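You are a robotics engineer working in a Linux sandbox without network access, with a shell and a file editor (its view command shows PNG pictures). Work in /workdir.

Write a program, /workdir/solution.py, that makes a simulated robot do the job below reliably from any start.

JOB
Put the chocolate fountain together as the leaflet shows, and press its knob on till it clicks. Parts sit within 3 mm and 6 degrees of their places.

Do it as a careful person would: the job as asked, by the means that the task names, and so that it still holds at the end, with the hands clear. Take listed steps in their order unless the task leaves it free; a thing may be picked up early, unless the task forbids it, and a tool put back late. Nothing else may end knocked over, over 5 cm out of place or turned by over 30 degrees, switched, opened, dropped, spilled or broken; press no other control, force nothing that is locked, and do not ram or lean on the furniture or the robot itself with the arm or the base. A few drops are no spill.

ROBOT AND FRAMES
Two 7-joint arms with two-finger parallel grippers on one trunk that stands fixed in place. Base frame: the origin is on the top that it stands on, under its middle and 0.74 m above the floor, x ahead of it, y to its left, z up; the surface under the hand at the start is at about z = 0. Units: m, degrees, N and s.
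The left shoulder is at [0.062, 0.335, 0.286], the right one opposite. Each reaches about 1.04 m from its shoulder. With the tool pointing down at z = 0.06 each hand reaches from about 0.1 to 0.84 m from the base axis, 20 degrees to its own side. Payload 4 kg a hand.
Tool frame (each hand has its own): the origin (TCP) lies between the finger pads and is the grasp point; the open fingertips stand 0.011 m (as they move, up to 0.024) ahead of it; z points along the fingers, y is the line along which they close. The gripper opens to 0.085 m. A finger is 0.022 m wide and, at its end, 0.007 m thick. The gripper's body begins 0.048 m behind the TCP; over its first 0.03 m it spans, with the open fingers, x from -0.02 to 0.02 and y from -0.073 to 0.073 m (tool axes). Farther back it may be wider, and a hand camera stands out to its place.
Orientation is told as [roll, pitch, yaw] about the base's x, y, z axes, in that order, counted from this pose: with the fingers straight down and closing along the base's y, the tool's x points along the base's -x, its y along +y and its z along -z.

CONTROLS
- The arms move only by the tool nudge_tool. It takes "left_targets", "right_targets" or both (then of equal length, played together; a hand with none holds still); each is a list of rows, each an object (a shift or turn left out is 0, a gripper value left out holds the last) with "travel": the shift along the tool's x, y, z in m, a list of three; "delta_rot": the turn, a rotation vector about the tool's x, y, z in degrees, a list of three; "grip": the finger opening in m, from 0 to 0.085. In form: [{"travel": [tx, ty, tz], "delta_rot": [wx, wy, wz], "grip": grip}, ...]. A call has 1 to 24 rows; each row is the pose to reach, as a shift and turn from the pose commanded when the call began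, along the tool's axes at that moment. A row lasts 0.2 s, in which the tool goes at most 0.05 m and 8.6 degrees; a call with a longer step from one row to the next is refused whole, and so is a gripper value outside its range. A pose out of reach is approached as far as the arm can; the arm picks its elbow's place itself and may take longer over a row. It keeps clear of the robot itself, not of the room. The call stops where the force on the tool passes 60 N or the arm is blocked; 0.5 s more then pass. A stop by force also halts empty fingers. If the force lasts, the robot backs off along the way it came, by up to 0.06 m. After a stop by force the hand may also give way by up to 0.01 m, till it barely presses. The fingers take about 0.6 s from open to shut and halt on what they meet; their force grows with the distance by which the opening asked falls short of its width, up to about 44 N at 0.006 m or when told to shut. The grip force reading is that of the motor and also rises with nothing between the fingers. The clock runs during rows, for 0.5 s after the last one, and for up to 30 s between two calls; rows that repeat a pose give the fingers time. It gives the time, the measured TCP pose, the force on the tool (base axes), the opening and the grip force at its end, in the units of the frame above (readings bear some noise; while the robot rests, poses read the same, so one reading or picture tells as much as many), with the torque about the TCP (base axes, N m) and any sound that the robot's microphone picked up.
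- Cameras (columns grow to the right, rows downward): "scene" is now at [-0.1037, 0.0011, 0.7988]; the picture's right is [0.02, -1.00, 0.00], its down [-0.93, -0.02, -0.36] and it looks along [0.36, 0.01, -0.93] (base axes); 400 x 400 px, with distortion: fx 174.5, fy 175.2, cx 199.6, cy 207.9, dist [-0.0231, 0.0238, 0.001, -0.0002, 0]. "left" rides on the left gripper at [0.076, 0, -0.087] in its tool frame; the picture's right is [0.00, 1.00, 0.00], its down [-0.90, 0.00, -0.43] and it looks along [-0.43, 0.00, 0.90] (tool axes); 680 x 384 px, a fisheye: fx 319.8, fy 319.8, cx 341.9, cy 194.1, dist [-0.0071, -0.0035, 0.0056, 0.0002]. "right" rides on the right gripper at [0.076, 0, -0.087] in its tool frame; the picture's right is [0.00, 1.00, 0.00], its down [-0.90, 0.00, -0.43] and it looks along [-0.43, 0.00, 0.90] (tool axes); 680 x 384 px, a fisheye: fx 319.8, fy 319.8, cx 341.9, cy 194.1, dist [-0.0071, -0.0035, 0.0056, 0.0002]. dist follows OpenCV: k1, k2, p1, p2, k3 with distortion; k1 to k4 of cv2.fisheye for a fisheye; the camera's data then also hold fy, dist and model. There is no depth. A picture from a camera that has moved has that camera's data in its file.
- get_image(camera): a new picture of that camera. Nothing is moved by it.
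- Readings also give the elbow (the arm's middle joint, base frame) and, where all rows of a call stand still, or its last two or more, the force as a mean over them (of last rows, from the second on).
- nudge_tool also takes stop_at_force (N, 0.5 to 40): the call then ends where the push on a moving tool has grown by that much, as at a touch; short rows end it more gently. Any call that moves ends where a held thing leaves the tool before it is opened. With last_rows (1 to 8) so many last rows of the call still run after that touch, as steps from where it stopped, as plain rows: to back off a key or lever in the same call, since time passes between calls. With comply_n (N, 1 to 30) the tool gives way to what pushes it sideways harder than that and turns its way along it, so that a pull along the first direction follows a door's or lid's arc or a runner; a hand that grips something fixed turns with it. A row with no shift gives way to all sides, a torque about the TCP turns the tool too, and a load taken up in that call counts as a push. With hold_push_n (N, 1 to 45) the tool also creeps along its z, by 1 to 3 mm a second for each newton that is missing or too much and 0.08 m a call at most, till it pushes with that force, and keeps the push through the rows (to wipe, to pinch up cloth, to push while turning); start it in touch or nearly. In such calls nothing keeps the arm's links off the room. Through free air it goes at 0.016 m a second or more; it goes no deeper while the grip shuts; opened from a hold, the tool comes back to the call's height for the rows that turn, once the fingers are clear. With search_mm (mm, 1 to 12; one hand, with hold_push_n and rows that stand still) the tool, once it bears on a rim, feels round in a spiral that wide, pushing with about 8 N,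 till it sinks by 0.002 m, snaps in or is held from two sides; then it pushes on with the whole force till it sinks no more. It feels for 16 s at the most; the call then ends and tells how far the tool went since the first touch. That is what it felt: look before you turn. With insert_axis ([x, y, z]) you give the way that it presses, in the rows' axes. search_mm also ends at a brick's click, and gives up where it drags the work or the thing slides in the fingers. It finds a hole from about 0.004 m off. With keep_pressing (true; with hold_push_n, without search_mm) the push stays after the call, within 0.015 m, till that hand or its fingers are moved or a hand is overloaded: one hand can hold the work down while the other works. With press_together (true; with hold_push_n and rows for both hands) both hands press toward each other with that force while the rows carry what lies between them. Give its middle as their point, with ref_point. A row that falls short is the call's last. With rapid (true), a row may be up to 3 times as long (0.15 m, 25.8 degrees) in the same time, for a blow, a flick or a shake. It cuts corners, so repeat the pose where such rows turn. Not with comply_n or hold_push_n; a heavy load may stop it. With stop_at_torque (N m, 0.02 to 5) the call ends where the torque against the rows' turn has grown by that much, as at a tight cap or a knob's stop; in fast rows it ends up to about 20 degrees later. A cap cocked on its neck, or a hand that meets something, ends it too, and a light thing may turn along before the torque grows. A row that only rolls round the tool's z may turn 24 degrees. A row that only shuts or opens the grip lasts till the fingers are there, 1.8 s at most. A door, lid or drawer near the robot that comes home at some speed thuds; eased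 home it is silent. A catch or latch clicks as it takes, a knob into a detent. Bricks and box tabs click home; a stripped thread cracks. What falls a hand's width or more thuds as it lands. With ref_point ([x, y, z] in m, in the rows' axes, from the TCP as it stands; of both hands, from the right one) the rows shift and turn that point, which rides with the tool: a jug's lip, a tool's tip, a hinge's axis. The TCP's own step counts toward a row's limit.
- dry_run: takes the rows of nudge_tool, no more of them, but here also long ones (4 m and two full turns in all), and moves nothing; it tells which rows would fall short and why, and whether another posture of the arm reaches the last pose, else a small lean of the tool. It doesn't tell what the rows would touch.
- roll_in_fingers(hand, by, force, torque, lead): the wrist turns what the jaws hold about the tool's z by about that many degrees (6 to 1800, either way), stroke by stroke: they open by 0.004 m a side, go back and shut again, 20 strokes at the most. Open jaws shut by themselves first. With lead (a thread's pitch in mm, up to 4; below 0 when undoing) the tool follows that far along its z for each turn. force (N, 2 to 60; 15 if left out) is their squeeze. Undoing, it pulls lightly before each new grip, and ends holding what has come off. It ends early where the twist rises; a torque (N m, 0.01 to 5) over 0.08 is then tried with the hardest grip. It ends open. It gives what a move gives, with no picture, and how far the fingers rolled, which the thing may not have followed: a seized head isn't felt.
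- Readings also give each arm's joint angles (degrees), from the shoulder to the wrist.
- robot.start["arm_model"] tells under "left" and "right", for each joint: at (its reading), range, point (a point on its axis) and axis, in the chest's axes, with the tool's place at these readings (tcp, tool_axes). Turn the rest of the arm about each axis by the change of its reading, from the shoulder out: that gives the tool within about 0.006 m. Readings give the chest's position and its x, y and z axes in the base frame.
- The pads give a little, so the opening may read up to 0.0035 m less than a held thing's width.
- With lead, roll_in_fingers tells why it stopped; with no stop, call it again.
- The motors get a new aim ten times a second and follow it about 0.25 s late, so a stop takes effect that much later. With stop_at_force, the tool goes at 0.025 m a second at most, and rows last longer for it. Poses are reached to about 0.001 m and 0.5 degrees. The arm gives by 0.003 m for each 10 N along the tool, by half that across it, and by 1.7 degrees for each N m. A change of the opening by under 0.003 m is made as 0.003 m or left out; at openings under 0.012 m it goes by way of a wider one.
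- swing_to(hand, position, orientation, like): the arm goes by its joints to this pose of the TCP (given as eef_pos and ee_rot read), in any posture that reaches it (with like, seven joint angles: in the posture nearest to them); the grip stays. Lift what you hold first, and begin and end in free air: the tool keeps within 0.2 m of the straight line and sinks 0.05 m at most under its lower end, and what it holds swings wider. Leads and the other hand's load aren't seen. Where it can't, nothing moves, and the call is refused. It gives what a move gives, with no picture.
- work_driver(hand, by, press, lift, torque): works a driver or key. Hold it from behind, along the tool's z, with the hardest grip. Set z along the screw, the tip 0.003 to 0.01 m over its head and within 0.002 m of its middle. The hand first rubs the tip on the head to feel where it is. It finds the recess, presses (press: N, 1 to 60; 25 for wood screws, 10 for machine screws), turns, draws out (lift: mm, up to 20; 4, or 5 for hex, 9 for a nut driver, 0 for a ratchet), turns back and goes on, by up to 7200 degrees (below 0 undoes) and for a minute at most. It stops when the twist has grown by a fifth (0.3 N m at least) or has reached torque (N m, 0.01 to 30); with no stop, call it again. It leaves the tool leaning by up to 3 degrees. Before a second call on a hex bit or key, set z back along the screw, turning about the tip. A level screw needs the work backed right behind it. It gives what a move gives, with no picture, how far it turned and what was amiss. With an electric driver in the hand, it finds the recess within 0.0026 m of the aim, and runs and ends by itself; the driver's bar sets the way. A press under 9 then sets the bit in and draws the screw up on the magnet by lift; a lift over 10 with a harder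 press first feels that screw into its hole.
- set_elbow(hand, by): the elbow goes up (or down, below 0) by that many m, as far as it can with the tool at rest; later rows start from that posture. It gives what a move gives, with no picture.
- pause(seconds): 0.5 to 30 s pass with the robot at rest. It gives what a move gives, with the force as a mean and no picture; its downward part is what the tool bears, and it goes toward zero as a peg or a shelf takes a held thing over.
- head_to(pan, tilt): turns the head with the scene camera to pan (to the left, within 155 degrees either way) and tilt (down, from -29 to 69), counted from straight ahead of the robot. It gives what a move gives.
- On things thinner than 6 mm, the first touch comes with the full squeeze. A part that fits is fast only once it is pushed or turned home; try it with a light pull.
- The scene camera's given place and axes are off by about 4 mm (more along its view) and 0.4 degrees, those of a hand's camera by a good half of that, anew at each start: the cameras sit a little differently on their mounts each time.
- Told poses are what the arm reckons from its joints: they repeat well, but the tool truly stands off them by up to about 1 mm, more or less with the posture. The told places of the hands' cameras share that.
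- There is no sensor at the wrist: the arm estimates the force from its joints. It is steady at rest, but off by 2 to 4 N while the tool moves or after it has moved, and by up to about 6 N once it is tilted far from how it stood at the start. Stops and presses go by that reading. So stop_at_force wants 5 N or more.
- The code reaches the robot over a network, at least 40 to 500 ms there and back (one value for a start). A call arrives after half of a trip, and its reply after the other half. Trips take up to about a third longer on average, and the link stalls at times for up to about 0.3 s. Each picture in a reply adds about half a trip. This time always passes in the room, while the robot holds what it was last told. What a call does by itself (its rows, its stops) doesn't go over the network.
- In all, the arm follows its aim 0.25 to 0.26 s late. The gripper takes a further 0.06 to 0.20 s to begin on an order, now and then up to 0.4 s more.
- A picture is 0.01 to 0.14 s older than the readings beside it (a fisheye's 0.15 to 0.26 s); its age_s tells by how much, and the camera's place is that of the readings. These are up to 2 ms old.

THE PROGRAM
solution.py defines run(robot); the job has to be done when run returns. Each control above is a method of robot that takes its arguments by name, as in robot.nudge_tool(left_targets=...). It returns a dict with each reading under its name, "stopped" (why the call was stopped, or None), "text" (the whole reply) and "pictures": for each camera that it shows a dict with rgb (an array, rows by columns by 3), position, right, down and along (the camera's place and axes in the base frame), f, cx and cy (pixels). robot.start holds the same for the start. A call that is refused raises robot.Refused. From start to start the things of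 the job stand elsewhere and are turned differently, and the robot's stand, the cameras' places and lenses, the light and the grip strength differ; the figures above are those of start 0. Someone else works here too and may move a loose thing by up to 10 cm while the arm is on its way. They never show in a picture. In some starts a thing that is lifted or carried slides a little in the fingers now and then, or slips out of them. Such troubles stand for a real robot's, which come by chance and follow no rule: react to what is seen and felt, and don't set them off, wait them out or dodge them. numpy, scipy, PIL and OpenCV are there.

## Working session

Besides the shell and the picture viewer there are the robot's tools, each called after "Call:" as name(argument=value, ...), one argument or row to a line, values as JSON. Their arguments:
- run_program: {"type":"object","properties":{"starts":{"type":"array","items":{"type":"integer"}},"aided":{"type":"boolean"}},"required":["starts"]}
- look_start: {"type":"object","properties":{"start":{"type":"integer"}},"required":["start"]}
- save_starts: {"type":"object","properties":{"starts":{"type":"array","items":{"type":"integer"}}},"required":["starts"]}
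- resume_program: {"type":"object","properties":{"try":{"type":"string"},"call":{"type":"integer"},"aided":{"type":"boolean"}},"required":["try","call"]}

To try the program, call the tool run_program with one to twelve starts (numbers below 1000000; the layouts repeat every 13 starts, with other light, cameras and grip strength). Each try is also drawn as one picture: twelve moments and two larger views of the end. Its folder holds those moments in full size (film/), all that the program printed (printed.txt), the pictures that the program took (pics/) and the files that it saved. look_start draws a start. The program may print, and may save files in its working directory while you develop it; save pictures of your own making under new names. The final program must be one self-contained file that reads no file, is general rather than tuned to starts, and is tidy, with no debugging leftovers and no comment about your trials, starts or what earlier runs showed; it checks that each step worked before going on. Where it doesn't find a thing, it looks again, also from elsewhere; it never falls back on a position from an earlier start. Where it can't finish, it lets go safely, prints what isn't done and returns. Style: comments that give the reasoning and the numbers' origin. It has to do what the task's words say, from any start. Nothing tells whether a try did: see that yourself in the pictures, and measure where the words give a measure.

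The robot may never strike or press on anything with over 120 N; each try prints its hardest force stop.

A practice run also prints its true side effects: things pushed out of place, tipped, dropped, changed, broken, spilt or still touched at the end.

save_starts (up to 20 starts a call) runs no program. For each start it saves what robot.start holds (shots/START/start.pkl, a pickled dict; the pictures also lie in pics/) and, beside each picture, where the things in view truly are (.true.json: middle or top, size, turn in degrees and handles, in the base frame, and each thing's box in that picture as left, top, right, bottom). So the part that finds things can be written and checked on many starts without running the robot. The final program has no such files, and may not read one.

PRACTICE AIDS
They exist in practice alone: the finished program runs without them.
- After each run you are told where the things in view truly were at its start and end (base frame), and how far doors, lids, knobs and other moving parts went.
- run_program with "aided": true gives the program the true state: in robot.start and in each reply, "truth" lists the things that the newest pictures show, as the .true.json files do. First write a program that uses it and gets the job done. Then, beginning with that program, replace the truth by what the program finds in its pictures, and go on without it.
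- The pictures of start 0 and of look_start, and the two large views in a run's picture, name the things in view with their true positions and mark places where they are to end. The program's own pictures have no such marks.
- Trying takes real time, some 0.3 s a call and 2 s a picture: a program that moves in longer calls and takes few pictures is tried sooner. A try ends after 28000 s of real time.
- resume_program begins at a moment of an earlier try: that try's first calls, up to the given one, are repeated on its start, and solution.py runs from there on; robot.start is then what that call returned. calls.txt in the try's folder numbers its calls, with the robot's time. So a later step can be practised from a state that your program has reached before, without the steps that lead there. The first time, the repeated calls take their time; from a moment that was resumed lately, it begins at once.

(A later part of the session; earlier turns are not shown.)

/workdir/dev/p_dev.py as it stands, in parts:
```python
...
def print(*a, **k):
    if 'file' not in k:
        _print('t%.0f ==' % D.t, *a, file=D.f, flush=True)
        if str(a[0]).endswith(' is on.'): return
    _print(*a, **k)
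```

Call:
run_program(
  starts=[53,54,55,56,57,58,59,1002,1003,1007,1039,1082],
)

```text
start 53: the program ran to its end; ended at 590 s after 356 calls; force stops 0; side effects: none; picture: runs/020_start53/film.png
truly, at the start (base frame, m): chocolate fountain base middle [0.204, -0.008, 0.056], turned -105.0 degrees; orange seal ring middle [0.155, 0.197, 0.015], turned -90.0 degrees; fountain basin middle [0.235, 0.352, 0.026], turned -90.0 degrees; auger middle [0.305, 0.197, 0.105], turned -90.0 degrees; fountain column middle [0.23, 0.197, 0.095], turned -90.0 degrees; spacer ring middle [0.155, -0.153, 0.021], turned -90.0 degrees; large tier middle [0.283, -0.188, 0.028], turned -90.0 degrees; spacer ring middle [0.155, -0.219, 0.021], turned -90.0 degrees; middle tier middle [0.295, -0.318, 0.028], turned -90.0 degrees; spacer ring middle [0.155, -0.285, 0.021], turned -90.0 degrees; small tier middle [0.227, -0.39, 0.028], turned -90.0 degrees; fountain crown middle [0.155, -0.353, 0.024], turned -90.0 degrees; auger knob middle [0.21, -0.288, 0.022], turned -90.0 degrees; leaflet middle [0.526, 0.029, 0.133], turned -87.0 degrees; checked napkin middle [0.498, -0.354, 0.022], its own corners [[0.587, -0.297, 0.001], [0.525, -0.405, 0.001], [0.519, -0.43, 0.001], [0.391, -0.235, 0.001]], 26% lying open; tiers board middle [0.235, -0.278, 0.005], turned -90.0 degrees
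truly, at the end (base frame, m): chocolate fountain base middle [0.204, -0.008, 0.056], turned -105.0 degrees; fountain basin middle [0.203, -0.008, 0.096], turned -80.0 degrees; auger middle [0.204, -0.008, 0.189], turned -90.0 degrees; fountain column middle [0.203, -0.008, 0.179], turned -92.0 degrees; spacer ring middle [0.203, -0.008, 0.169], turned -111.0 degrees; large tier middle [0.203, -0.008, 0.14], turned -90.0 degrees; spacer ring middle [0.203, -0.007, 0.123], turned -110.0 degrees; middle tier middle [0.204, -0.008, 0.186], turned -110.0 degrees; spacer ring middle [0.203, -0.007, 0.215], turned 170.0 degrees; small tier middle [0.203, -0.008, 0.232], turned -150.0 degrees; fountain crown middle [0.204, -0.008, 0.264], turned -130.0 degrees; auger knob middle [0.204, -0.008, 0.284], turned -141.0 degrees; basin board middle [0.235, 0.302, 0.018], turned -90.0 degrees; tiers board middle [0.235, -0.278, 0.005], turned -90.0 degrees; yellow t-shirt middle [0.513, 0.391, 0.032], its own corners (two of the hem, then the upper outer ends) [[0.434, 0.387, 0.001], [0.506, 0.395, 0.001], [0.562, 0.293, 0.001], [0.459, 0.468, 0.001]], the middle of its top edge [0.597, 0.369, 0.005], 21% lying open; checked napkin middle [0.498, -0.354, 0.022], its own corners [[0.587, -0.297, 0.001], [0.525, -0.405, 0.001], [0.519, -0.43, 0.001], [0.391, -0.235, 0.001]], 26% lying open
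The fountain is together, and its knob has clicked.

start 54: the program ran to its end; ended at 572 s after 397 calls; force stops 0; side effects: none; picture: runs/020_start54/film.png
truly, at the start (base frame, m): chocolate fountain base middle [0.217, 0.015, 0.056], turned -113.0 degrees; orange seal ring middle [0.155, 0.197, 0.015], turned -90.0 degrees; fountain basin middle [0.235, 0.352, 0.026], turned -90.0 degrees; auger middle [0.305, 0.197, 0.105], turned -90.0 degrees; fountain column middle [0.23, 0.197, 0.095], turned -90.0 degrees; spacer ring middle [0.155, -0.153, 0.021], turned -90.0 degrees; large tier middle [0.283, -0.188, 0.028], turned -90.0 degrees; spacer ring middle [0.155, -0.219, 0.021], turned -90.0 degrees; middle tier middle [0.295, -0.318, 0.028], turned -90.0 degrees; spacer ring middle [0.155, -0.285, 0.021], turned -90.0 degrees; small tier middle [0.227, -0.39, 0.028], turned -90.0 degrees; fountain crown middle [0.155, -0.353, 0.024], turned -90.0 degrees; auger knob middle [0.21, -0.288, 0.022], turned -90.0 degrees; leaflet middle [0.553, -0.003, 0.133], turned -88.0 degrees; tiers board middle [0.235, -0.278, 0.005], turned -90.0 degrees; checked napkin middle [0.498, -0.354, 0.022], its own corners [[0.587, -0.296, 0.001], [0.525, -0.405, 0.001], [0.519, -0.43, 0.001], [0.391, -0.235, 0.001]], 26% lying open
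truly, at the end (base frame, m): chocolate fountain base middle [0.217, 0.015, 0.056], turned -113.0 degrees; fountain basin middle [0.217, 0.015, 0.096], turned 170.0 degrees; auger middle [0.217, 0.014, 0.189], turned -120.0 degrees; fountain column middle [0.217, 0.015, 0.179], turned -91.0 degrees; large tier middle [0.217, 0.016, 0.14], turned -90.0 degrees; middle tier middle [0.218, 0.015, 0.186], turned -109.0 degrees; small tier middle [0.218, 0.015, 0.232], turned -160.0 degrees; fountain crown middle [0.217, 0.016, 0.264], turned -156.0 degrees; auger knob middle [0.217, 0.014, 0.284], turned -143.0 degrees; basin board middle [0.235, 0.302, 0.018], turned -90.0 degrees; tiers board middle [0.235, -0.278, 0.005], turned -90.0 degrees; yellow t-shirt middle [0.513, 0.391, 0.032], its own corners (two of the hem, then the upper outer ends) [[0.434, 0.387, 0.001], [0.506, 0.395, 0.001], [0.562, 0.293, 0.001], [0.458, 0.468, 0.001]], the middle of its top edge [0.597, 0.369, 0.005], 21% lying open; checked napkin middle [0.498, -0.354, 0.022], its own corners [[0.587, -0.296, 0.001], [0.525, -0.405, 0.001], [0.519, -0.43, 0.001], [0.391, -0.235, 0.001]], 26% lying open
The crown is no longer where it was.
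The fountain is together, and its knob has clicked.

start 55: the program ran to its end; ended at 589 s after 402 calls; force stops 0; side effects: none; picture: runs/020_start55/film.png
truly, at the start (base frame, m): chocolate fountain base middle [0.201, 0.028, 0.056], turned -75.0 degrees; orange seal ring middle [0.155, 0.197, 0.015], turned -90.0 degrees; fountain basin middle [0.235, 0.352, 0.026], turned -90.0 degrees; auger middle [0.305, 0.197, 0.105], turned -90.0 degrees; fountain column middle [0.23, 0.197, 0.095], turned -90.0 degrees; spacer ring middle [0.155, -0.153, 0.021], turned -90.0 degrees; large tier middle [0.283, -0.188, 0.028], turned -90.0 degrees; spacer ring middle [0.155, -0.219, 0.021], turned -90.0 degrees; middle tier middle [0.295, -0.318, 0.028], turned -90.0 degrees; spacer ring middle [0.155, -0.285, 0.021], turned -90.0 degrees; small tier middle [0.227, -0.39, 0.028], turned -90.0 degrees; fountain crown middle [0.155, -0.353, 0.024], turned -90.0 degrees; auger knob middle [0.21, -0.288, 0.022], turned -90.0 degrees; leaflet middle [0.521, 0.021, 0.133], turned -96.0 degrees; tiers board middle [0.235, -0.278, 0.005], turned -90.0 degrees; checked napkin middle [0.498, -0.354, 0.022], its own corners [[0.587, -0.296, 0.001], [0.525, -0.405, 0.001], [0.519, -0.43, 0.001], [0.391, -0.235, 0.001]], 26% lying open
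truly, at the end (base frame, m): chocolate fountain base middle [0.201, 0.028, 0.056], turned -75.0 degrees; fountain basin middle [0.201, 0.028, 0.096], turned 160.0 degrees; auger middle [0.201, 0.028, 0.189], turned -110.0 degrees; fountain column middle [0.201, 0.029, 0.179], turned -80.0 degrees; large tier middle [0.201, 0.029, 0.14], turned -90.0 degrees; middle tier middle [0.201, 0.029, 0.186], turned -110.0 degrees; small tier middle [0.201, 0.029, 0.232], turned -150.0 degrees; fountain crown middle [0.201, 0.029, 0.264], turned -155.0 degrees; auger knob middle [0.201, 0.028, 0.284], turned -120.0 degrees; basin board middle [0.235, 0.302, 0.018], turned -90.0 degrees; tiers board middle [0.235, -0.278, 0.005], turned -90.0 degrees; yellow t-shirt middle [0.513, 0.391, 0.032], its own corners (two of the hem, then the upper outer ends) [[0.434, 0.387, 0.001], [0.506, 0.395, 0.001], [0.562, 0.293, 0.001], [0.458, 0.468, 0.001]], the middle of its top edge [0.597, 0.369, 0.005], 21% lying open; checked napkin middle [0.498, -0.354, 0.022], its own corners [[0.587, -0.296, 0.001], [0.525, -0.405, 0.001], [0.519, -0.43, 0.001], [0.391, -0.235, 0.001]], 26% lying open
The crown is no longer where it was.
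The fountain is together, and its knob has clicked.

start 56: the program ran to its end; ended at 529 s after 358 calls; force stops 0; side effects: none; picture: runs/020_start56/film.png
truly, at the start (base frame, m): chocolate fountain base middle [0.219, 0.023, 0.056], turned -93.0 degrees; orange seal ring middle [0.155, 0.197, 0.015], turned -90.0 degrees; fountain basin middle [0.235, 0.352, 0.026], turned -90.0 degrees; auger middle [0.305, 0.197, 0.105], turned -90.0 degrees; fountain column middle [0.23, 0.197, 0.095], turned -90.0 degrees; spacer ring middle [0.155, -0.153, 0.021], turned -90.0 degrees; large tier middle [0.283, -0.188, 0.028], turned -90.0 degrees; spacer ring middle [0.155, -0.219, 0.021], turned -90.0 degrees; middle tier middle [0.295, -0.318, 0.028], turned -90.0 degrees; spacer ring middle [0.155, -0.285, 0.021], turned -90.0 degrees; small tier middle [0.227, -0.39, 0.028], turned -90.0 degrees; fountain crown middle [0.155, -0.353, 0.024], turned -90.0 degrees; auger knob middle [0.21, -0.288, 0.022], turned -90.0 degrees; leaflet middle [0.537, -0.011, 0.133], turned -94.0 degrees; checked napkin middle [0.498, -0.354, 0.022], its own corners [[0.587, -0.297, 0.001], [0.525, -0.405, 0.001], [0.519, -0.43, 0.001], [0.391, -0.235, 0.001]], 26% lying open; tiers board middle [0.235, -0.278, 0.005], turned -90.0 degrees
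truly, at the end (base frame, m): chocolate fountain base middle [0.219, 0.023, 0.056], turned -93.0 degrees; fountain basin middle [0.219, 0.023, 0.096], turned 167.0 degrees; auger middle [0.219, 0.023, 0.189], turned -121.0 degrees; fountain column middle [0.219, 0.023, 0.179], turned -80.0 degrees; spacer ring middle [0.219, 0.024, 0.169], turned -130.0 degrees; large tier middle [0.219, 0.023, 0.14], turned -90.0 degrees; spacer ring middle [0.219, 0.023, 0.123], turned -110.0 degrees; middle tier middle [0.219, 0.023, 0.186], turned -110.0 degrees; spacer ring middle [0.219, 0.023, 0.215], turned 163.0 degrees; small tier middle [0.22, 0.024, 0.232], turned -160.0 degrees; fountain crown middle [0.219, 0.023, 0.264], turned -143.0 degrees; auger knob middle [0.219, 0.023, 0.284], turned -130.0 degrees; basin board middle [0.235, 0.302, 0.018], turned -90.0 degrees; tiers board middle [0.235, -0.278, 0.005], turned -90.0 degrees; yellow t-shirt middle [0.513, 0.391, 0.032], its own corners (two of the hem, then the upper outer ends) [[0.434, 0.387, 0.001], [0.506, 0.395, 0.001], [0.562, 0.293, 0.001], [0.459, 0.468, 0.001]], the middle of its top edge [0.597, 0.369, 0.005], 21% lying open; checked napkin middle [0.498, -0.354, 0.022], its own corners [[0.587, -0.297, 0.001], [0.525, -0.405, 0.001], [0.519, -0.43, 0.001], [0.391, -0.235, 0.001]], 26% lying open
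The fountain is together, and its knob has clicked.

start 57: the program ran to its end; ended at 622 s after 398 calls; force stops 0; side effects: none; picture: runs/020_start57/film.png
truly, at the start (base frame, m): chocolate fountain base middle [0.19, 0.012, 0.056], turned -103.0 degrees; orange seal ring middle [0.155, 0.197, 0.015], turned -90.0 degrees; fountain basin middle [0.235, 0.352, 0.026], turned -90.0 degrees; auger middle [0.305, 0.197, 0.105], turned -90.0 degrees; fountain column middle [0.23, 0.197, 0.095], turned -90.0 degrees; spacer ring middle [0.155, -0.153, 0.021], turned -90.0 degrees; large tier middle [0.283, -0.188, 0.028], turned -90.0 degrees; spacer ring middle [0.155, -0.219, 0.021], turned -90.0 degrees; middle tier middle [0.295, -0.318, 0.028], turned -90.0 degrees; spacer ring middle [0.155, -0.285, 0.021], turned -90.0 degrees; small tier middle [0.227, -0.39, 0.028], turned -90.0 degrees; fountain crown middle [0.155, -0.353, 0.024], turned -90.0 degrees; auger knob middle [0.21, -0.288, 0.022], turned -90.0 degrees; leaflet middle [0.543, -0.007, 0.133], turned -90.0 degrees; tiers board middle [0.235, -0.278, 0.005], turned -90.0 degrees; checked napkin middle [0.498, -0.354, 0.022], its own corners [[0.587, -0.297, 0.001], [0.525, -0.405, 0.001], [0.519, -0.43, 0.001], [0.391, -0.235, 0.001]], 26% lying open
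truly, at the end (base frame, m): chocolate fountain base middle [0.19, 0.012, 0.056], turned -103.0 degrees; fountain basin middle [0.19, 0.013, 0.096], turned -81.0 degrees; auger middle [0.191, 0.012, 0.189], turned -91.0 degrees; fountain column middle [0.19, 0.013, 0.179], turned -90.0 degrees; spacer ring middle [0.189, 0.013, 0.169], turned -120.0 degrees; large tier middle [0.19, 0.013, 0.14], turned -90.0 degrees; spacer ring middle [0.19, 0.013, 0.123], turned -99.0 degrees; middle tier middle [0.19, 0.013, 0.186], turned -110.0 degrees; spacer ring middle [0.19, 0.012, 0.215], turned 170.0 degrees; small tier middle [0.19, 0.012, 0.232], turned -160.0 degrees; fountain crown middle [0.189, 0.012, 0.264], turned -130.0 degrees; auger knob middle [0.191, 0.012, 0.284], turned -133.0 degrees; basin board middle [0.235, 0.302, 0.018], turned -90.0 degrees; tiers board middle [0.235, -0.278, 0.005], turned -90.0 degrees; yellow t-shirt middle [0.513, 0.391, 0.032], its own corners (two of the hem, then the upper outer ends) [[0.434, 0.387, 0.001], [0.506, 0.395, 0.001], [0.562, 0.293, 0.001], [0.459, 0.468, 0.001]], the middle of its top edge [0.597, 0.369, 0.005], 21% lying open; checked napkin middle [0.498, -0.354, 0.022], its own corners [[0.587, -0.297, 0.001], [0.525, -0.405, 0.001], [0.519, -0.43, 0.001], [0.391, -0.235, 0.001]], 26% lying open
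The basin is no longer where it was.
The fountain is together, and its knob has clicked.

start 58: the program ran to its end; ended at 543 s after 359 calls; force stops 0; side effects: none; picture: runs/020_start58/film.png
truly, at the start (base frame, m): chocolate fountain base middle [0.201, 0.015, 0.056], turned -85.0 degrees; orange seal ring middle [0.155, 0.197, 0.015], turned -90.0 degrees; fountain basin middle [0.235, 0.352, 0.026], turned -90.0 degrees; auger middle [0.305, 0.197, 0.105], turned -90.0 degrees; fountain column middle [0.23, 0.197, 0.095], turned -90.0 degrees; spacer ring middle [0.155, -0.153, 0.021], turned -90.0 degrees; large tier middle [0.283, -0.188, 0.028], turned -90.0 degrees; spacer ring middle [0.155, -0.219, 0.021], turned -90.0 degrees; middle tier middle [0.295, -0.318, 0.028], turned -90.0 degrees; spacer ring middle [0.155, -0.285, 0.021], turned -90.0 degrees; small tier middle [0.227, -0.39, 0.028], turned -90.0 degrees; fountain crown middle [0.155, -0.353, 0.024], turned -90.0 degrees; auger knob middle [0.21, -0.288, 0.022], turned -90.0 degrees; leaflet middle [0.532, 0.022, 0.133], turned -88.0 degrees; checked napkin middle [0.498, -0.354, 0.022], its own corners [[0.587, -0.297, 0.001], [0.525, -0.405, 0.001], [0.519, -0.43, 0.001], [0.391, -0.235, 0.001]], 26% lying open; leaflet middle [0.559, 0.252, 0.753], turned -90.0 degrees
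truly, at the end (base frame, m): chocolate fountain base middle [0.201, 0.015, 0.056], turned -85.0 degrees; fountain basin middle [0.201, 0.016, 0.096], turned 160.0 degrees; auger middle [0.201, 0.015, 0.189], turned -91.0 degrees; fountain column middle [0.2, 0.016, 0.179], turned -89.0 degrees; spacer ring middle [0.2, 0.016, 0.169], turned -120.0 degrees; large tier middle [0.2, 0.017, 0.14], turned -90.0 degrees; spacer ring middle [0.199, 0.016, 0.123], turned -100.0 degrees; middle tier middle [0.2, 0.016, 0.186], turned -109.0 degrees; spacer ring middle [0.2, 0.016, 0.215], turned 170.0 degrees; small tier middle [0.2, 0.016, 0.232], turned -150.0 degrees; fountain crown middle [0.2, 0.016, 0.264], turned -130.0 degrees; auger knob middle [0.201, 0.015, 0.284], turned -132.0 degrees; basin board middle [0.235, 0.302, 0.018], turned -90.0 degrees; tiers board middle [0.235, -0.278, 0.005], turned -90.0 degrees; yellow t-shirt middle [0.513, 0.391, 0.032], its own corners (two of the hem, then the upper outer ends) [[0.434, 0.387, 0.001], [0.506, 0.395, 0.001], [0.562, 0.293, 0.001], [0.459, 0.468, 0.001]], the middle of its top edge [0.597, 0.369, 0.005], 21% lying open; checked napkin middle [0.498, -0.354, 0.022], its own corners [[0.587, -0.297, 0.001], [0.525, -0.405, 0.001], [0.519, -0.43, 0.001], [0.391, -0.235, 0.001]], 26% lying open
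The fountain is together, and its knob has clicked.

start 59: the program ran to its end; ended at 562 s after 362 calls; force stops 0; side effects: none; picture: runs/020_start59/film.png
truly, at the start (base frame, m): chocolate fountain base middle [0.204, 0.018, 0.056], turned -113.0 degrees; orange seal ring middle [0.155, 0.197, 0.015], turned -90.0 degrees; fountain basin middle [0.235, 0.352, 0.026], turned -90.0 degrees; auger middle [0.305, 0.197, 0.105], turned -90.0 degrees; fountain column middle [0.23, 0.197, 0.095], turned -90.0 degrees; spacer ring middle [0.155, -0.153, 0.021], turned -90.0 degrees; large tier middle [0.283, -0.188, 0.028], turned -90.0 degrees; spacer ring middle [0.155, -0.219, 0.021], turned -90.0 degrees; middle tier middle [0.295, -0.318, 0.028], turned -90.0 degrees; spacer ring middle [0.155, -0.285, 0.021], turned -90.0 degrees; small tier middle [0.227, -0.39, 0.028], turned -90.0 degrees; fountain crown middle [0.155, -0.353, 0.024], turned -90.0 degrees; auger knob middle [0.21, -0.288, 0.022], turned -90.0 degrees; leaflet middle [0.525, 0.016, 0.133], turned -90.0 degrees; tiers board middle [0.235, -0.278, 0.005], turned -90.0 degrees; checked napkin middle [0.498, -0.354, 0.022], its own corners [[0.587, -0.297, 0.001], [0.525, -0.405, 0.001], [0.519, -0.43, 0.001], [0.391, -0.235, 0.001]], 26% lying open
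truly, at the end (base frame, m): chocolate fountain base middle [0.204, 0.018, 0.056], turned -113.0 degrees; fountain basin middle [0.203, 0.018, 0.096], turned 154.0 degrees; auger middle [0.204, 0.018, 0.189], turned -119.0 degrees; fountain column middle [0.204, 0.019, 0.179], turned -90.0 degrees; spacer ring middle [0.204, 0.019, 0.169], turned -120.0 degrees; large tier middle [0.204, 0.019, 0.14], turned -90.0 degrees; spacer ring middle [0.203, 0.019, 0.123], turned -110.0 degrees; middle tier middle [0.204, 0.019, 0.186], turned -110.0 degrees; spacer ring middle [0.204, 0.019, 0.215], turned 174.0 degrees; small tier middle [0.204, 0.018, 0.232], turned -160.0 degrees; fountain crown middle [0.204, 0.018, 0.264], turned -120.0 degrees; auger knob middle [0.204, 0.018, 0.284], turned -120.0 degrees; basin board middle [0.235, 0.302, 0.018], turned -90.0 degrees; tiers board middle [0.235, -0.278, 0.005], turned -90.0 degrees; yellow t-shirt middle [0.513, 0.391, 0.032], its own corners (two of the hem, then the upper outer ends) [[0.434, 0.387, 0.001], [0.506, 0.395, 0.001], [0.562, 0.293, 0.001], [0.459, 0.468, 0.001]], the middle of its top edge [0.597, 0.369, 0.005], 21% lying open; checked napkin middle [0.498, -0.354, 0.022], its own corners [[0.587, -0.297, 0.001], [0.525, -0.405, 0.001], [0.519, -0.43, 0.001], [0.391, -0.235, 0.001]], 26% lying open
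The fountain is together, and its knob has clicked.

start 1002: the program ran to its end; ended at 582 s after 358 calls; force stops 0; side effects: none; picture: runs/020_start1002/film.png
truly, at the start (base frame, m): chocolate fountain base middle [0.204, -0.008, 0.056], turned -105.0 degrees; orange seal ring middle [0.155, 0.197, 0.015], turned -90.0 degrees; fountain basin middle [0.235, 0.352, 0.026], turned -90.0 degrees; auger middle [0.305, 0.197, 0.105], turned -90.0 degrees; fountain column middle [0.23, 0.197, 0.095], turned -90.0 degrees; spacer ring middle [0.155, -0.153, 0.021], turned -90.0 degrees; large tier middle [0.283, -0.188, 0.028], turned -90.0 degrees; spacer ring middle [0.155, -0.219, 0.021], turned -90.0 degrees; middle tier middle [0.295, -0.318, 0.028], turned -90.0 degrees; spacer ring middle [0.155, -0.285, 0.021], turned -90.0 degrees; small tier middle [0.227, -0.39, 0.028], turned -90.0 degrees; fountain crown middle [0.155, -0.353, 0.024], turned -90.0 degrees; auger knob middle [0.21, -0.288, 0.022], turned -90.0 degrees; leaflet middle [0.526, 0.029, 0.133], turned -86.0 degrees; checked napkin middle [0.498, -0.354, 0.022], its own corners [[0.587, -0.296, 0.001], [0.525, -0.405, 0.001], [0.519, -0.43, 0.001], [0.391, -0.235, 0.001]], 26% lying open; tiers board middle [0.235, -0.278, 0.005], turned -90.0 degrees
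truly, at the end (base frame, m): chocolate fountain base middle [0.204, -0.008, 0.056], turned -105.0 degrees; fountain basin middle [0.203, -0.008, 0.096], turned -80.0 degrees; auger middle [0.203, -0.009, 0.189], turned -90.0 degrees; fountain column middle [0.203, -0.007, 0.179], turned -89.0 degrees; spacer ring middle [0.203, -0.008, 0.169], turned -110.0 degrees; large tier middle [0.203, -0.007, 0.14], turned -90.0 degrees; spacer ring middle [0.203, -0.007, 0.123], turned -110.0 degrees; middle tier middle [0.203, -0.008, 0.186], turned -110.0 degrees; spacer ring middle [0.203, -0.007, 0.215], turned 170.0 degrees; small tier middle [0.203, -0.008, 0.232], turned -150.0 degrees; fountain crown middle [0.203, -0.008, 0.264], turned -130.0 degrees; auger knob middle [0.203, -0.009, 0.284], turned -141.0 degrees; basin board middle [0.235, 0.302, 0.018], turned -90.0 degrees; tiers board middle [0.235, -0.278, 0.005], turned -90.0 degrees; yellow t-shirt middle [0.513, 0.391, 0.032], its own corners (two of the hem, then the upper outer ends) [[0.434, 0.387, 0.001], [0.506, 0.395, 0.001], [0.562, 0.293, 0.001], [0.458, 0.468, 0.001]], the middle of its top edge [0.597, 0.369, 0.005], 21% lying open; checked napkin middle [0.498, -0.354, 0.022], its own corners [[0.587, -0.296, 0.001], [0.525, -0.405, 0.001], [0.519, -0.43, 0.001], [0.391, -0.235, 0.001]], 26% lying open
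The fountain is together, and its knob has clicked.

start 1003: the program ran to its end; ended at 755 s after 422 calls; force stops 0; side effects: none; picture: runs/020_start1003/film.png
truly, at the start (base frame, m): chocolate fountain base middle [0.217, 0.015, 0.056], turned -113.0 degrees; orange seal ring middle [0.155, 0.197, 0.015], turned -90.0 degrees; fountain basin middle [0.235, 0.352, 0.026], turned -90.0 degrees; auger middle [0.305, 0.197, 0.105], turned -90.0 degrees; fountain column middle [0.23, 0.197, 0.095], turned -90.0 degrees; spacer ring middle [0.155, -0.153, 0.021], turned -90.0 degrees; large tier middle [0.283, -0.188, 0.028], turned -90.0 degrees; spacer ring middle [0.155, -0.219, 0.021], turned -90.0 degrees; middle tier middle [0.295, -0.318, 0.028], turned -90.0 degrees; spacer ring middle [0.155, -0.285, 0.021], turned -90.0 degrees; small tier middle [0.227, -0.39, 0.028], turned -90.0 degrees; fountain crown middle [0.155, -0.353, 0.024], turned -90.0 degrees; auger knob middle [0.21, -0.288, 0.022], turned -90.0 degrees; leaflet middle [0.553, -0.003, 0.133], turned -89.0 degrees; checked napkin middle [0.498, -0.354, 0.022], its own corners [[0.587, -0.297, 0.001], [0.525, -0.405, 0.001], [0.519, -0.43, 0.001], [0.391, -0.235, 0.001]], 26% lying open; tiers board middle [0.235, -0.278, 0.005], turned -90.0 degrees
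truly, at the end (base frame, m): chocolate fountain base middle [0.217, 0.015, 0.056], turned -113.0 degrees; fountain basin middle [0.216, 0.015, 0.096], turned 180.0 degrees; auger middle [0.217, 0.015, 0.189], turned -121.0 degrees; fountain column middle [0.216, 0.016, 0.179], turned -90.0 degrees; spacer ring middle [0.216, 0.016, 0.169], turned -120.0 degrees; large tier middle [0.217, 0.016, 0.14], turned -100.0 degrees; spacer ring middle [0.217, 0.016, 0.123], turned -110.0 degrees; middle tier middle [0.216, 0.016, 0.186], turned -110.0 degrees; spacer ring middle [0.217, 0.015, 0.215], turned 160.0 degrees; small tier middle [0.217, 0.015, 0.232], turned -160.0 degrees; fountain crown middle [0.217, 0.016, 0.264], turned -140.0 degrees; auger knob middle [0.217, 0.015, 0.284], turned -143.0 degrees; basin board middle [0.235, 0.302, 0.018], turned -90.0 degrees; tiers board middle [0.235, -0.278, 0.005], turned -90.0 degrees; yellow t-shirt middle [0.513, 0.391, 0.032], its own corners (two of the hem, then the upper outer ends) [[0.434, 0.387, 0.001], [0.506, 0.395, 0.001], [0.562, 0.293, 0.001], [0.459, 0.468, 0.001]], the middle of its top edge [0.597, 0.369, 0.005], 21% lying open; checked napkin middle [0.498, -0.354, 0.022], its own corners [[0.587, -0.297, 0.001], [0.525, -0.405, 0.001], [0.519, -0.43, 0.001], [0.391, -0.235, 0.001]], 26% lying open
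The seal is no longer where it was.
The fountain is together, and its knob has clicked.

start 1007: the program ran to its end; ended at 592 s after 398 calls; force stops 0; side effects: none; picture: runs/020_start1007/film.png
truly, at the start (base frame, m): chocolate fountain base middle [0.201, 0.015, 0.056], turned -85.0 degrees; orange seal ring middle [0.155, 0.197, 0.015], turned -90.0 degrees; fountain basin middle [0.235, 0.352, 0.026], turned -90.0 degrees; auger middle [0.305, 0.197, 0.105], turned -90.0 degrees; fountain column middle [0.23, 0.197, 0.095], turned -90.0 degrees; spacer ring middle [0.155, -0.153, 0.021], turned -90.0 degrees; large tier middle [0.283, -0.188, 0.028], turned -90.0 degrees; spacer ring middle [0.155, -0.219, 0.021], turned -90.0 degrees; middle tier middle [0.295, -0.318, 0.028], turned -90.0 degrees; spacer ring middle [0.155, -0.285, 0.021], turned -90.0 degrees; small tier middle [0.227, -0.39, 0.028], turned -90.0 degrees; fountain crown middle [0.155, -0.353, 0.024], turned -90.0 degrees; auger knob middle [0.21, -0.288, 0.022], turned -90.0 degrees; leaflet middle [0.532, 0.022, 0.133], turned -88.0 degrees; tiers board middle [0.235, -0.278, 0.005], turned -90.0 degrees; checked napkin middle [0.498, -0.354, 0.022], its own corners [[0.587, -0.297, 0.001], [0.525, -0.405, 0.001], [0.519, -0.43, 0.001], [0.391, -0.235, 0.001]], 26% lying open
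truly, at the end (base frame, m): chocolate fountain base middle [0.201, 0.015, 0.056], turned -85.0 degrees; fountain basin middle [0.201, 0.016, 0.096], turned 170.0 degrees; auger middle [0.201, 0.015, 0.189], turned -120.0 degrees; fountain column middle [0.201, 0.015, 0.179], turned -90.0 degrees; spacer ring middle [0.201, 0.015, 0.169], turned -120.0 degrees; large tier middle [0.201, 0.015, 0.14], turned -90.0 degrees; middle tier middle [0.201, 0.016, 0.186], turned -120.0 degrees; spacer ring middle [0.201, 0.016, 0.215], turned 170.0 degrees; small tier middle [0.201, 0.015, 0.232], turned -150.0 degrees; fountain crown middle [0.201, 0.015, 0.264], turned -130.0 degrees; auger knob middle [0.201, 0.015, 0.284], turned -131.0 degrees; basin board middle [0.235, 0.302, 0.018], turned -90.0 degrees; tiers board middle [0.235, -0.278, 0.005], turned -90.0 degrees; yellow t-shirt middle [0.513, 0.391, 0.032], its own corners (two of the hem, then the upper outer ends) [[0.434, 0.387, 0.001], [0.506, 0.395, 0.001], [0.562, 0.293, 0.001], [0.459, 0.468, 0.001]], the middle of its top edge [0.597, 0.369, 0.005], 21% lying open; checked napkin middle [0.498, -0.354, 0.022], its own corners [[0.587, -0.297, 0.001], [0.525, -0.405, 0.001], [0.519, -0.43, 0.001], [0.391, -0.235, 0.001]], 26% lying open
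The middle tier is no longer where it was.
The fountain is together, and its knob has clicked.

start 1039: the program ran to its end; ended at 739 s after 406 calls; force stops 0; side effects: none; picture: runs/020_start1039/film.png
truly, at the start (base frame, m): chocolate fountain base middle [0.186, 0.019, 0.056], turned -90.0 degrees; orange seal ring middle [0.155, 0.197, 0.015], turned -90.0 degrees; fountain basin middle [0.235, 0.352, 0.026], turned -90.0 degrees; auger middle [0.305, 0.197, 0.105], turned -90.0 degrees; fountain column middle [0.23, 0.197, 0.095], turned -90.0 degrees; spacer ring middle [0.155, -0.153, 0.021], turned -90.0 degrees; large tier middle [0.283, -0.188, 0.028], turned -90.0 degrees; spacer ring middle [0.155, -0.219, 0.021], turned -90.0 degrees; middle tier middle [0.295, -0.318, 0.028], turned -90.0 degrees; spacer ring middle [0.155, -0.285, 0.021], turned -90.0 degrees; small tier middle [0.227, -0.39, 0.028], turned -90.0 degrees; fountain crown middle [0.155, -0.353, 0.024], turned -90.0 degrees; auger knob middle [0.21, -0.288, 0.022], turned -90.0 degrees; checked napkin middle [0.498, -0.354, 0.022], its own corners [[0.587, -0.297, 0.001], [0.525, -0.405, 0.001], [0.519, -0.43, 0.001], [0.391, -0.235, 0.001]], 26% lying open; tiers board middle [0.235, -0.278, 0.005], turned -90.0 degrees; leaflet middle [0.538, 0.023, 0.133], turned -84.0 degrees
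truly, at the end (base frame, m): chocolate fountain base middle [0.186, 0.019, 0.056], turned -90.0 degrees; fountain basin middle [0.186, 0.019, 0.096], turned -100.0 degrees; auger middle [0.186, 0.018, 0.189], turned -90.0 degrees; fountain column middle [0.185, 0.02, 0.179], turned -90.0 degrees; spacer ring middle [0.186, 0.02, 0.169], turned -120.0 degrees; large tier middle [0.185, 0.02, 0.14], turned -90.0 degrees; middle tier middle [0.186, 0.019, 0.186], turned -90.0 degrees; spacer ring middle [0.186, 0.02, 0.215], turned 171.0 degrees; small tier middle [0.186, 0.019, 0.232], turned -160.0 degrees; fountain crown middle [0.186, 0.02, 0.264], turned -130.0 degrees; auger knob middle [0.186, 0.018, 0.284], turned -131.0 degrees; basin board middle [0.235, 0.302, 0.018], turned -90.0 degrees; tiers board middle [0.235, -0.278, 0.005], turned -90.0 degrees; yellow t-shirt middle [0.513, 0.391, 0.032], its own corners (two of the hem, then the upper outer ends) [[0.434, 0.387, 0.001], [0.506, 0.395, 0.001], [0.562, 0.293, 0.001], [0.459, 0.468, 0.001]], the middle of its top edge [0.597, 0.369, 0.005], 21% lying open; checked napkin middle [0.498, -0.354, 0.022], its own corners [[0.587, -0.297, 0.001], [0.525, -0.405, 0.001], [0.519, -0.43, 0.001], [0.391, -0.235, 0.001]], 26% lying open
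The middle tier slipped out of the fingers.
The fountain is together, and its knob has clicked.

start 1082: the program ran to its end; ended at 544 s after 360 calls; force stops 0; side effects: none; picture: runs/020_start1082/film.png
truly, at the start (base frame, m): chocolate fountain base middle [0.201, 0.028, 0.056], turned -75.0 degrees; orange seal ring middle [0.155, 0.197, 0.015], turned -90.0 degrees; fountain basin middle [0.235, 0.352, 0.026], turned -90.0 degrees; auger middle [0.305, 0.197, 0.105], turned -90.0 degrees; fountain column middle [0.23, 0.197, 0.095], turned -90.0 degrees; spacer ring middle [0.155, -0.153, 0.021], turned -90.0 degrees; large tier middle [0.283, -0.188, 0.028], turned -90.0 degrees; spacer ring middle [0.155, -0.219, 0.021], turned -90.0 degrees; middle tier middle [0.295, -0.318, 0.028], turned -90.0 degrees; spacer ring middle [0.155, -0.285, 0.021], turned -90.0 degrees; small tier middle [0.227, -0.39, 0.028], turned -90.0 degrees; fountain crown middle [0.155, -0.353, 0.024], turned -90.0 degrees; auger knob middle [0.21, -0.288, 0.022], turned -90.0 degrees; leaflet middle [0.521, 0.021, 0.133], turned -96.0 degrees; checked napkin middle [0.498, -0.354, 0.022], its own corners [[0.587, -0.297, 0.001], [0.525, -0.405, 0.001], [0.519, -0.43, 0.001], [0.391, -0.235, 0.001]], 26% lying open; tiers board middle [0.235, -0.278, 0.005], turned -90.0 degrees
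truly, at the end (base frame, m): chocolate fountain base middle [0.201, 0.028, 0.056], turned -75.0 degrees; fountain basin middle [0.201, 0.027, 0.096], turned 170.0 degrees; auger middle [0.201, 0.027, 0.189], turned -110.0 degrees; fountain column middle [0.201, 0.028, 0.179], turned -80.0 degrees; spacer ring middle [0.201, 0.029, 0.169], turned -120.0 degrees; large tier middle [0.201, 0.028, 0.14], turned -90.0 degrees; spacer ring middle [0.2, 0.028, 0.123], turned -110.0 degrees; middle tier middle [0.201, 0.028, 0.186], turned -110.0 degrees; spacer ring middle [0.201, 0.028, 0.215], turned 170.0 degrees; small tier middle [0.201, 0.028, 0.232], turned -150.0 degrees; fountain crown middle [0.201, 0.028, 0.264], turned -130.0 degrees; auger knob middle [0.201, 0.027, 0.284], turned -131.0 degrees; basin board middle [0.235, 0.302, 0.018], turned -90.0 degrees; tiers board middle [0.235, -0.278, 0.005], turned -90.0 degrees; yellow t-shirt middle [0.513, 0.391, 0.032], its own corners (two of the hem, then the upper outer ends) [[0.434, 0.387, 0.001], [0.506, 0.395, 0.001], [0.562, 0.293, 0.001], [0.459, 0.468, 0.001]], the middle of its top edge [0.597, 0.369, 0.005], 21% lying open; checked napkin middle [0.498, -0.354, 0.022], its own corners [[0.587, -0.297, 0.001], [0.525, -0.405, 0.001], [0.519, -0.43, 0.001], [0.391, -0.235, 0.001]], 26% lying open
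The fountain is together, and its knob has clicked.
```

```bash
cd /workdir; ls runs/020_start1039/film runs/020_start1039 | head -30; cat runs/020_start1039/printed.txt; python3 -c "
from PIL import Image; print(Image.open('runs/020_start1039/film.png').size)"
```

```text
runs/020_start1039:
calls.txt
film
film.png
pics
printed.txt
solution.py

runs/020_start1039/film:
00_0s.png
01_27s.png
02_54s.png
03_123s.png
04_161s.png
05_202s.png
06_251s.png
07_310s.png
08_382s.png
09_504s.png
10_622s.png
11_739s.png
The middle tier slipped out of the fingers.
The fountain is together, and its knob has clicked.
(1280, 1000)
```

View /workdir/runs/020_start1039/film.png

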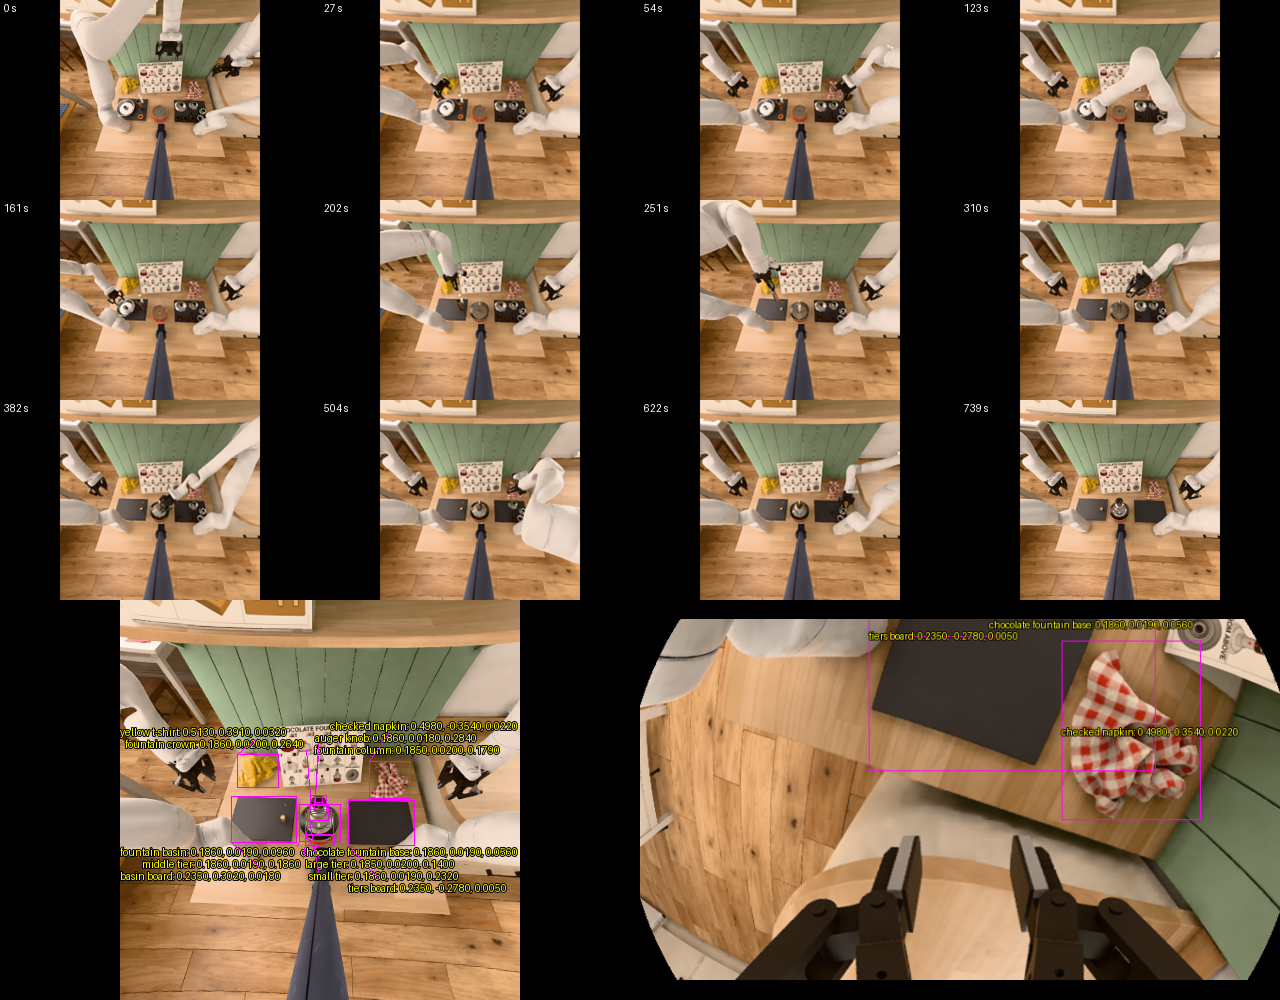

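```bash
cd /workdir; cmp solution.py dev/sol_014.py && echo same; wc -l solution.py; ls runs | tail -15; ls runs/020_start53 runs/020_start53/film; grep -nE "open\(|pickle|truth|np\.load|imread|imwrite|start [0-9]|trial|earlier run" solution.py
```

```text
same
1246 solution.py
013_start50
013_start51
013_start52
020_start1002
020_start1003
020_start1007
020_start1039
020_start1082
020_start53
020_start54
020_start55
020_start56
020_start57
020_start58
020_start59
runs/020_start53:
calls.txt
film
film.png
pics
printed.txt
solution.py

runs/020_start53/film:
00_0s.png
01_24s.png
02_49s.png
03_103s.png
04_131s.png
05_167s.png
06_209s.png
07_265s.png
08_333s.png
09_390s.png
10_482s.png
11_590s.png
```

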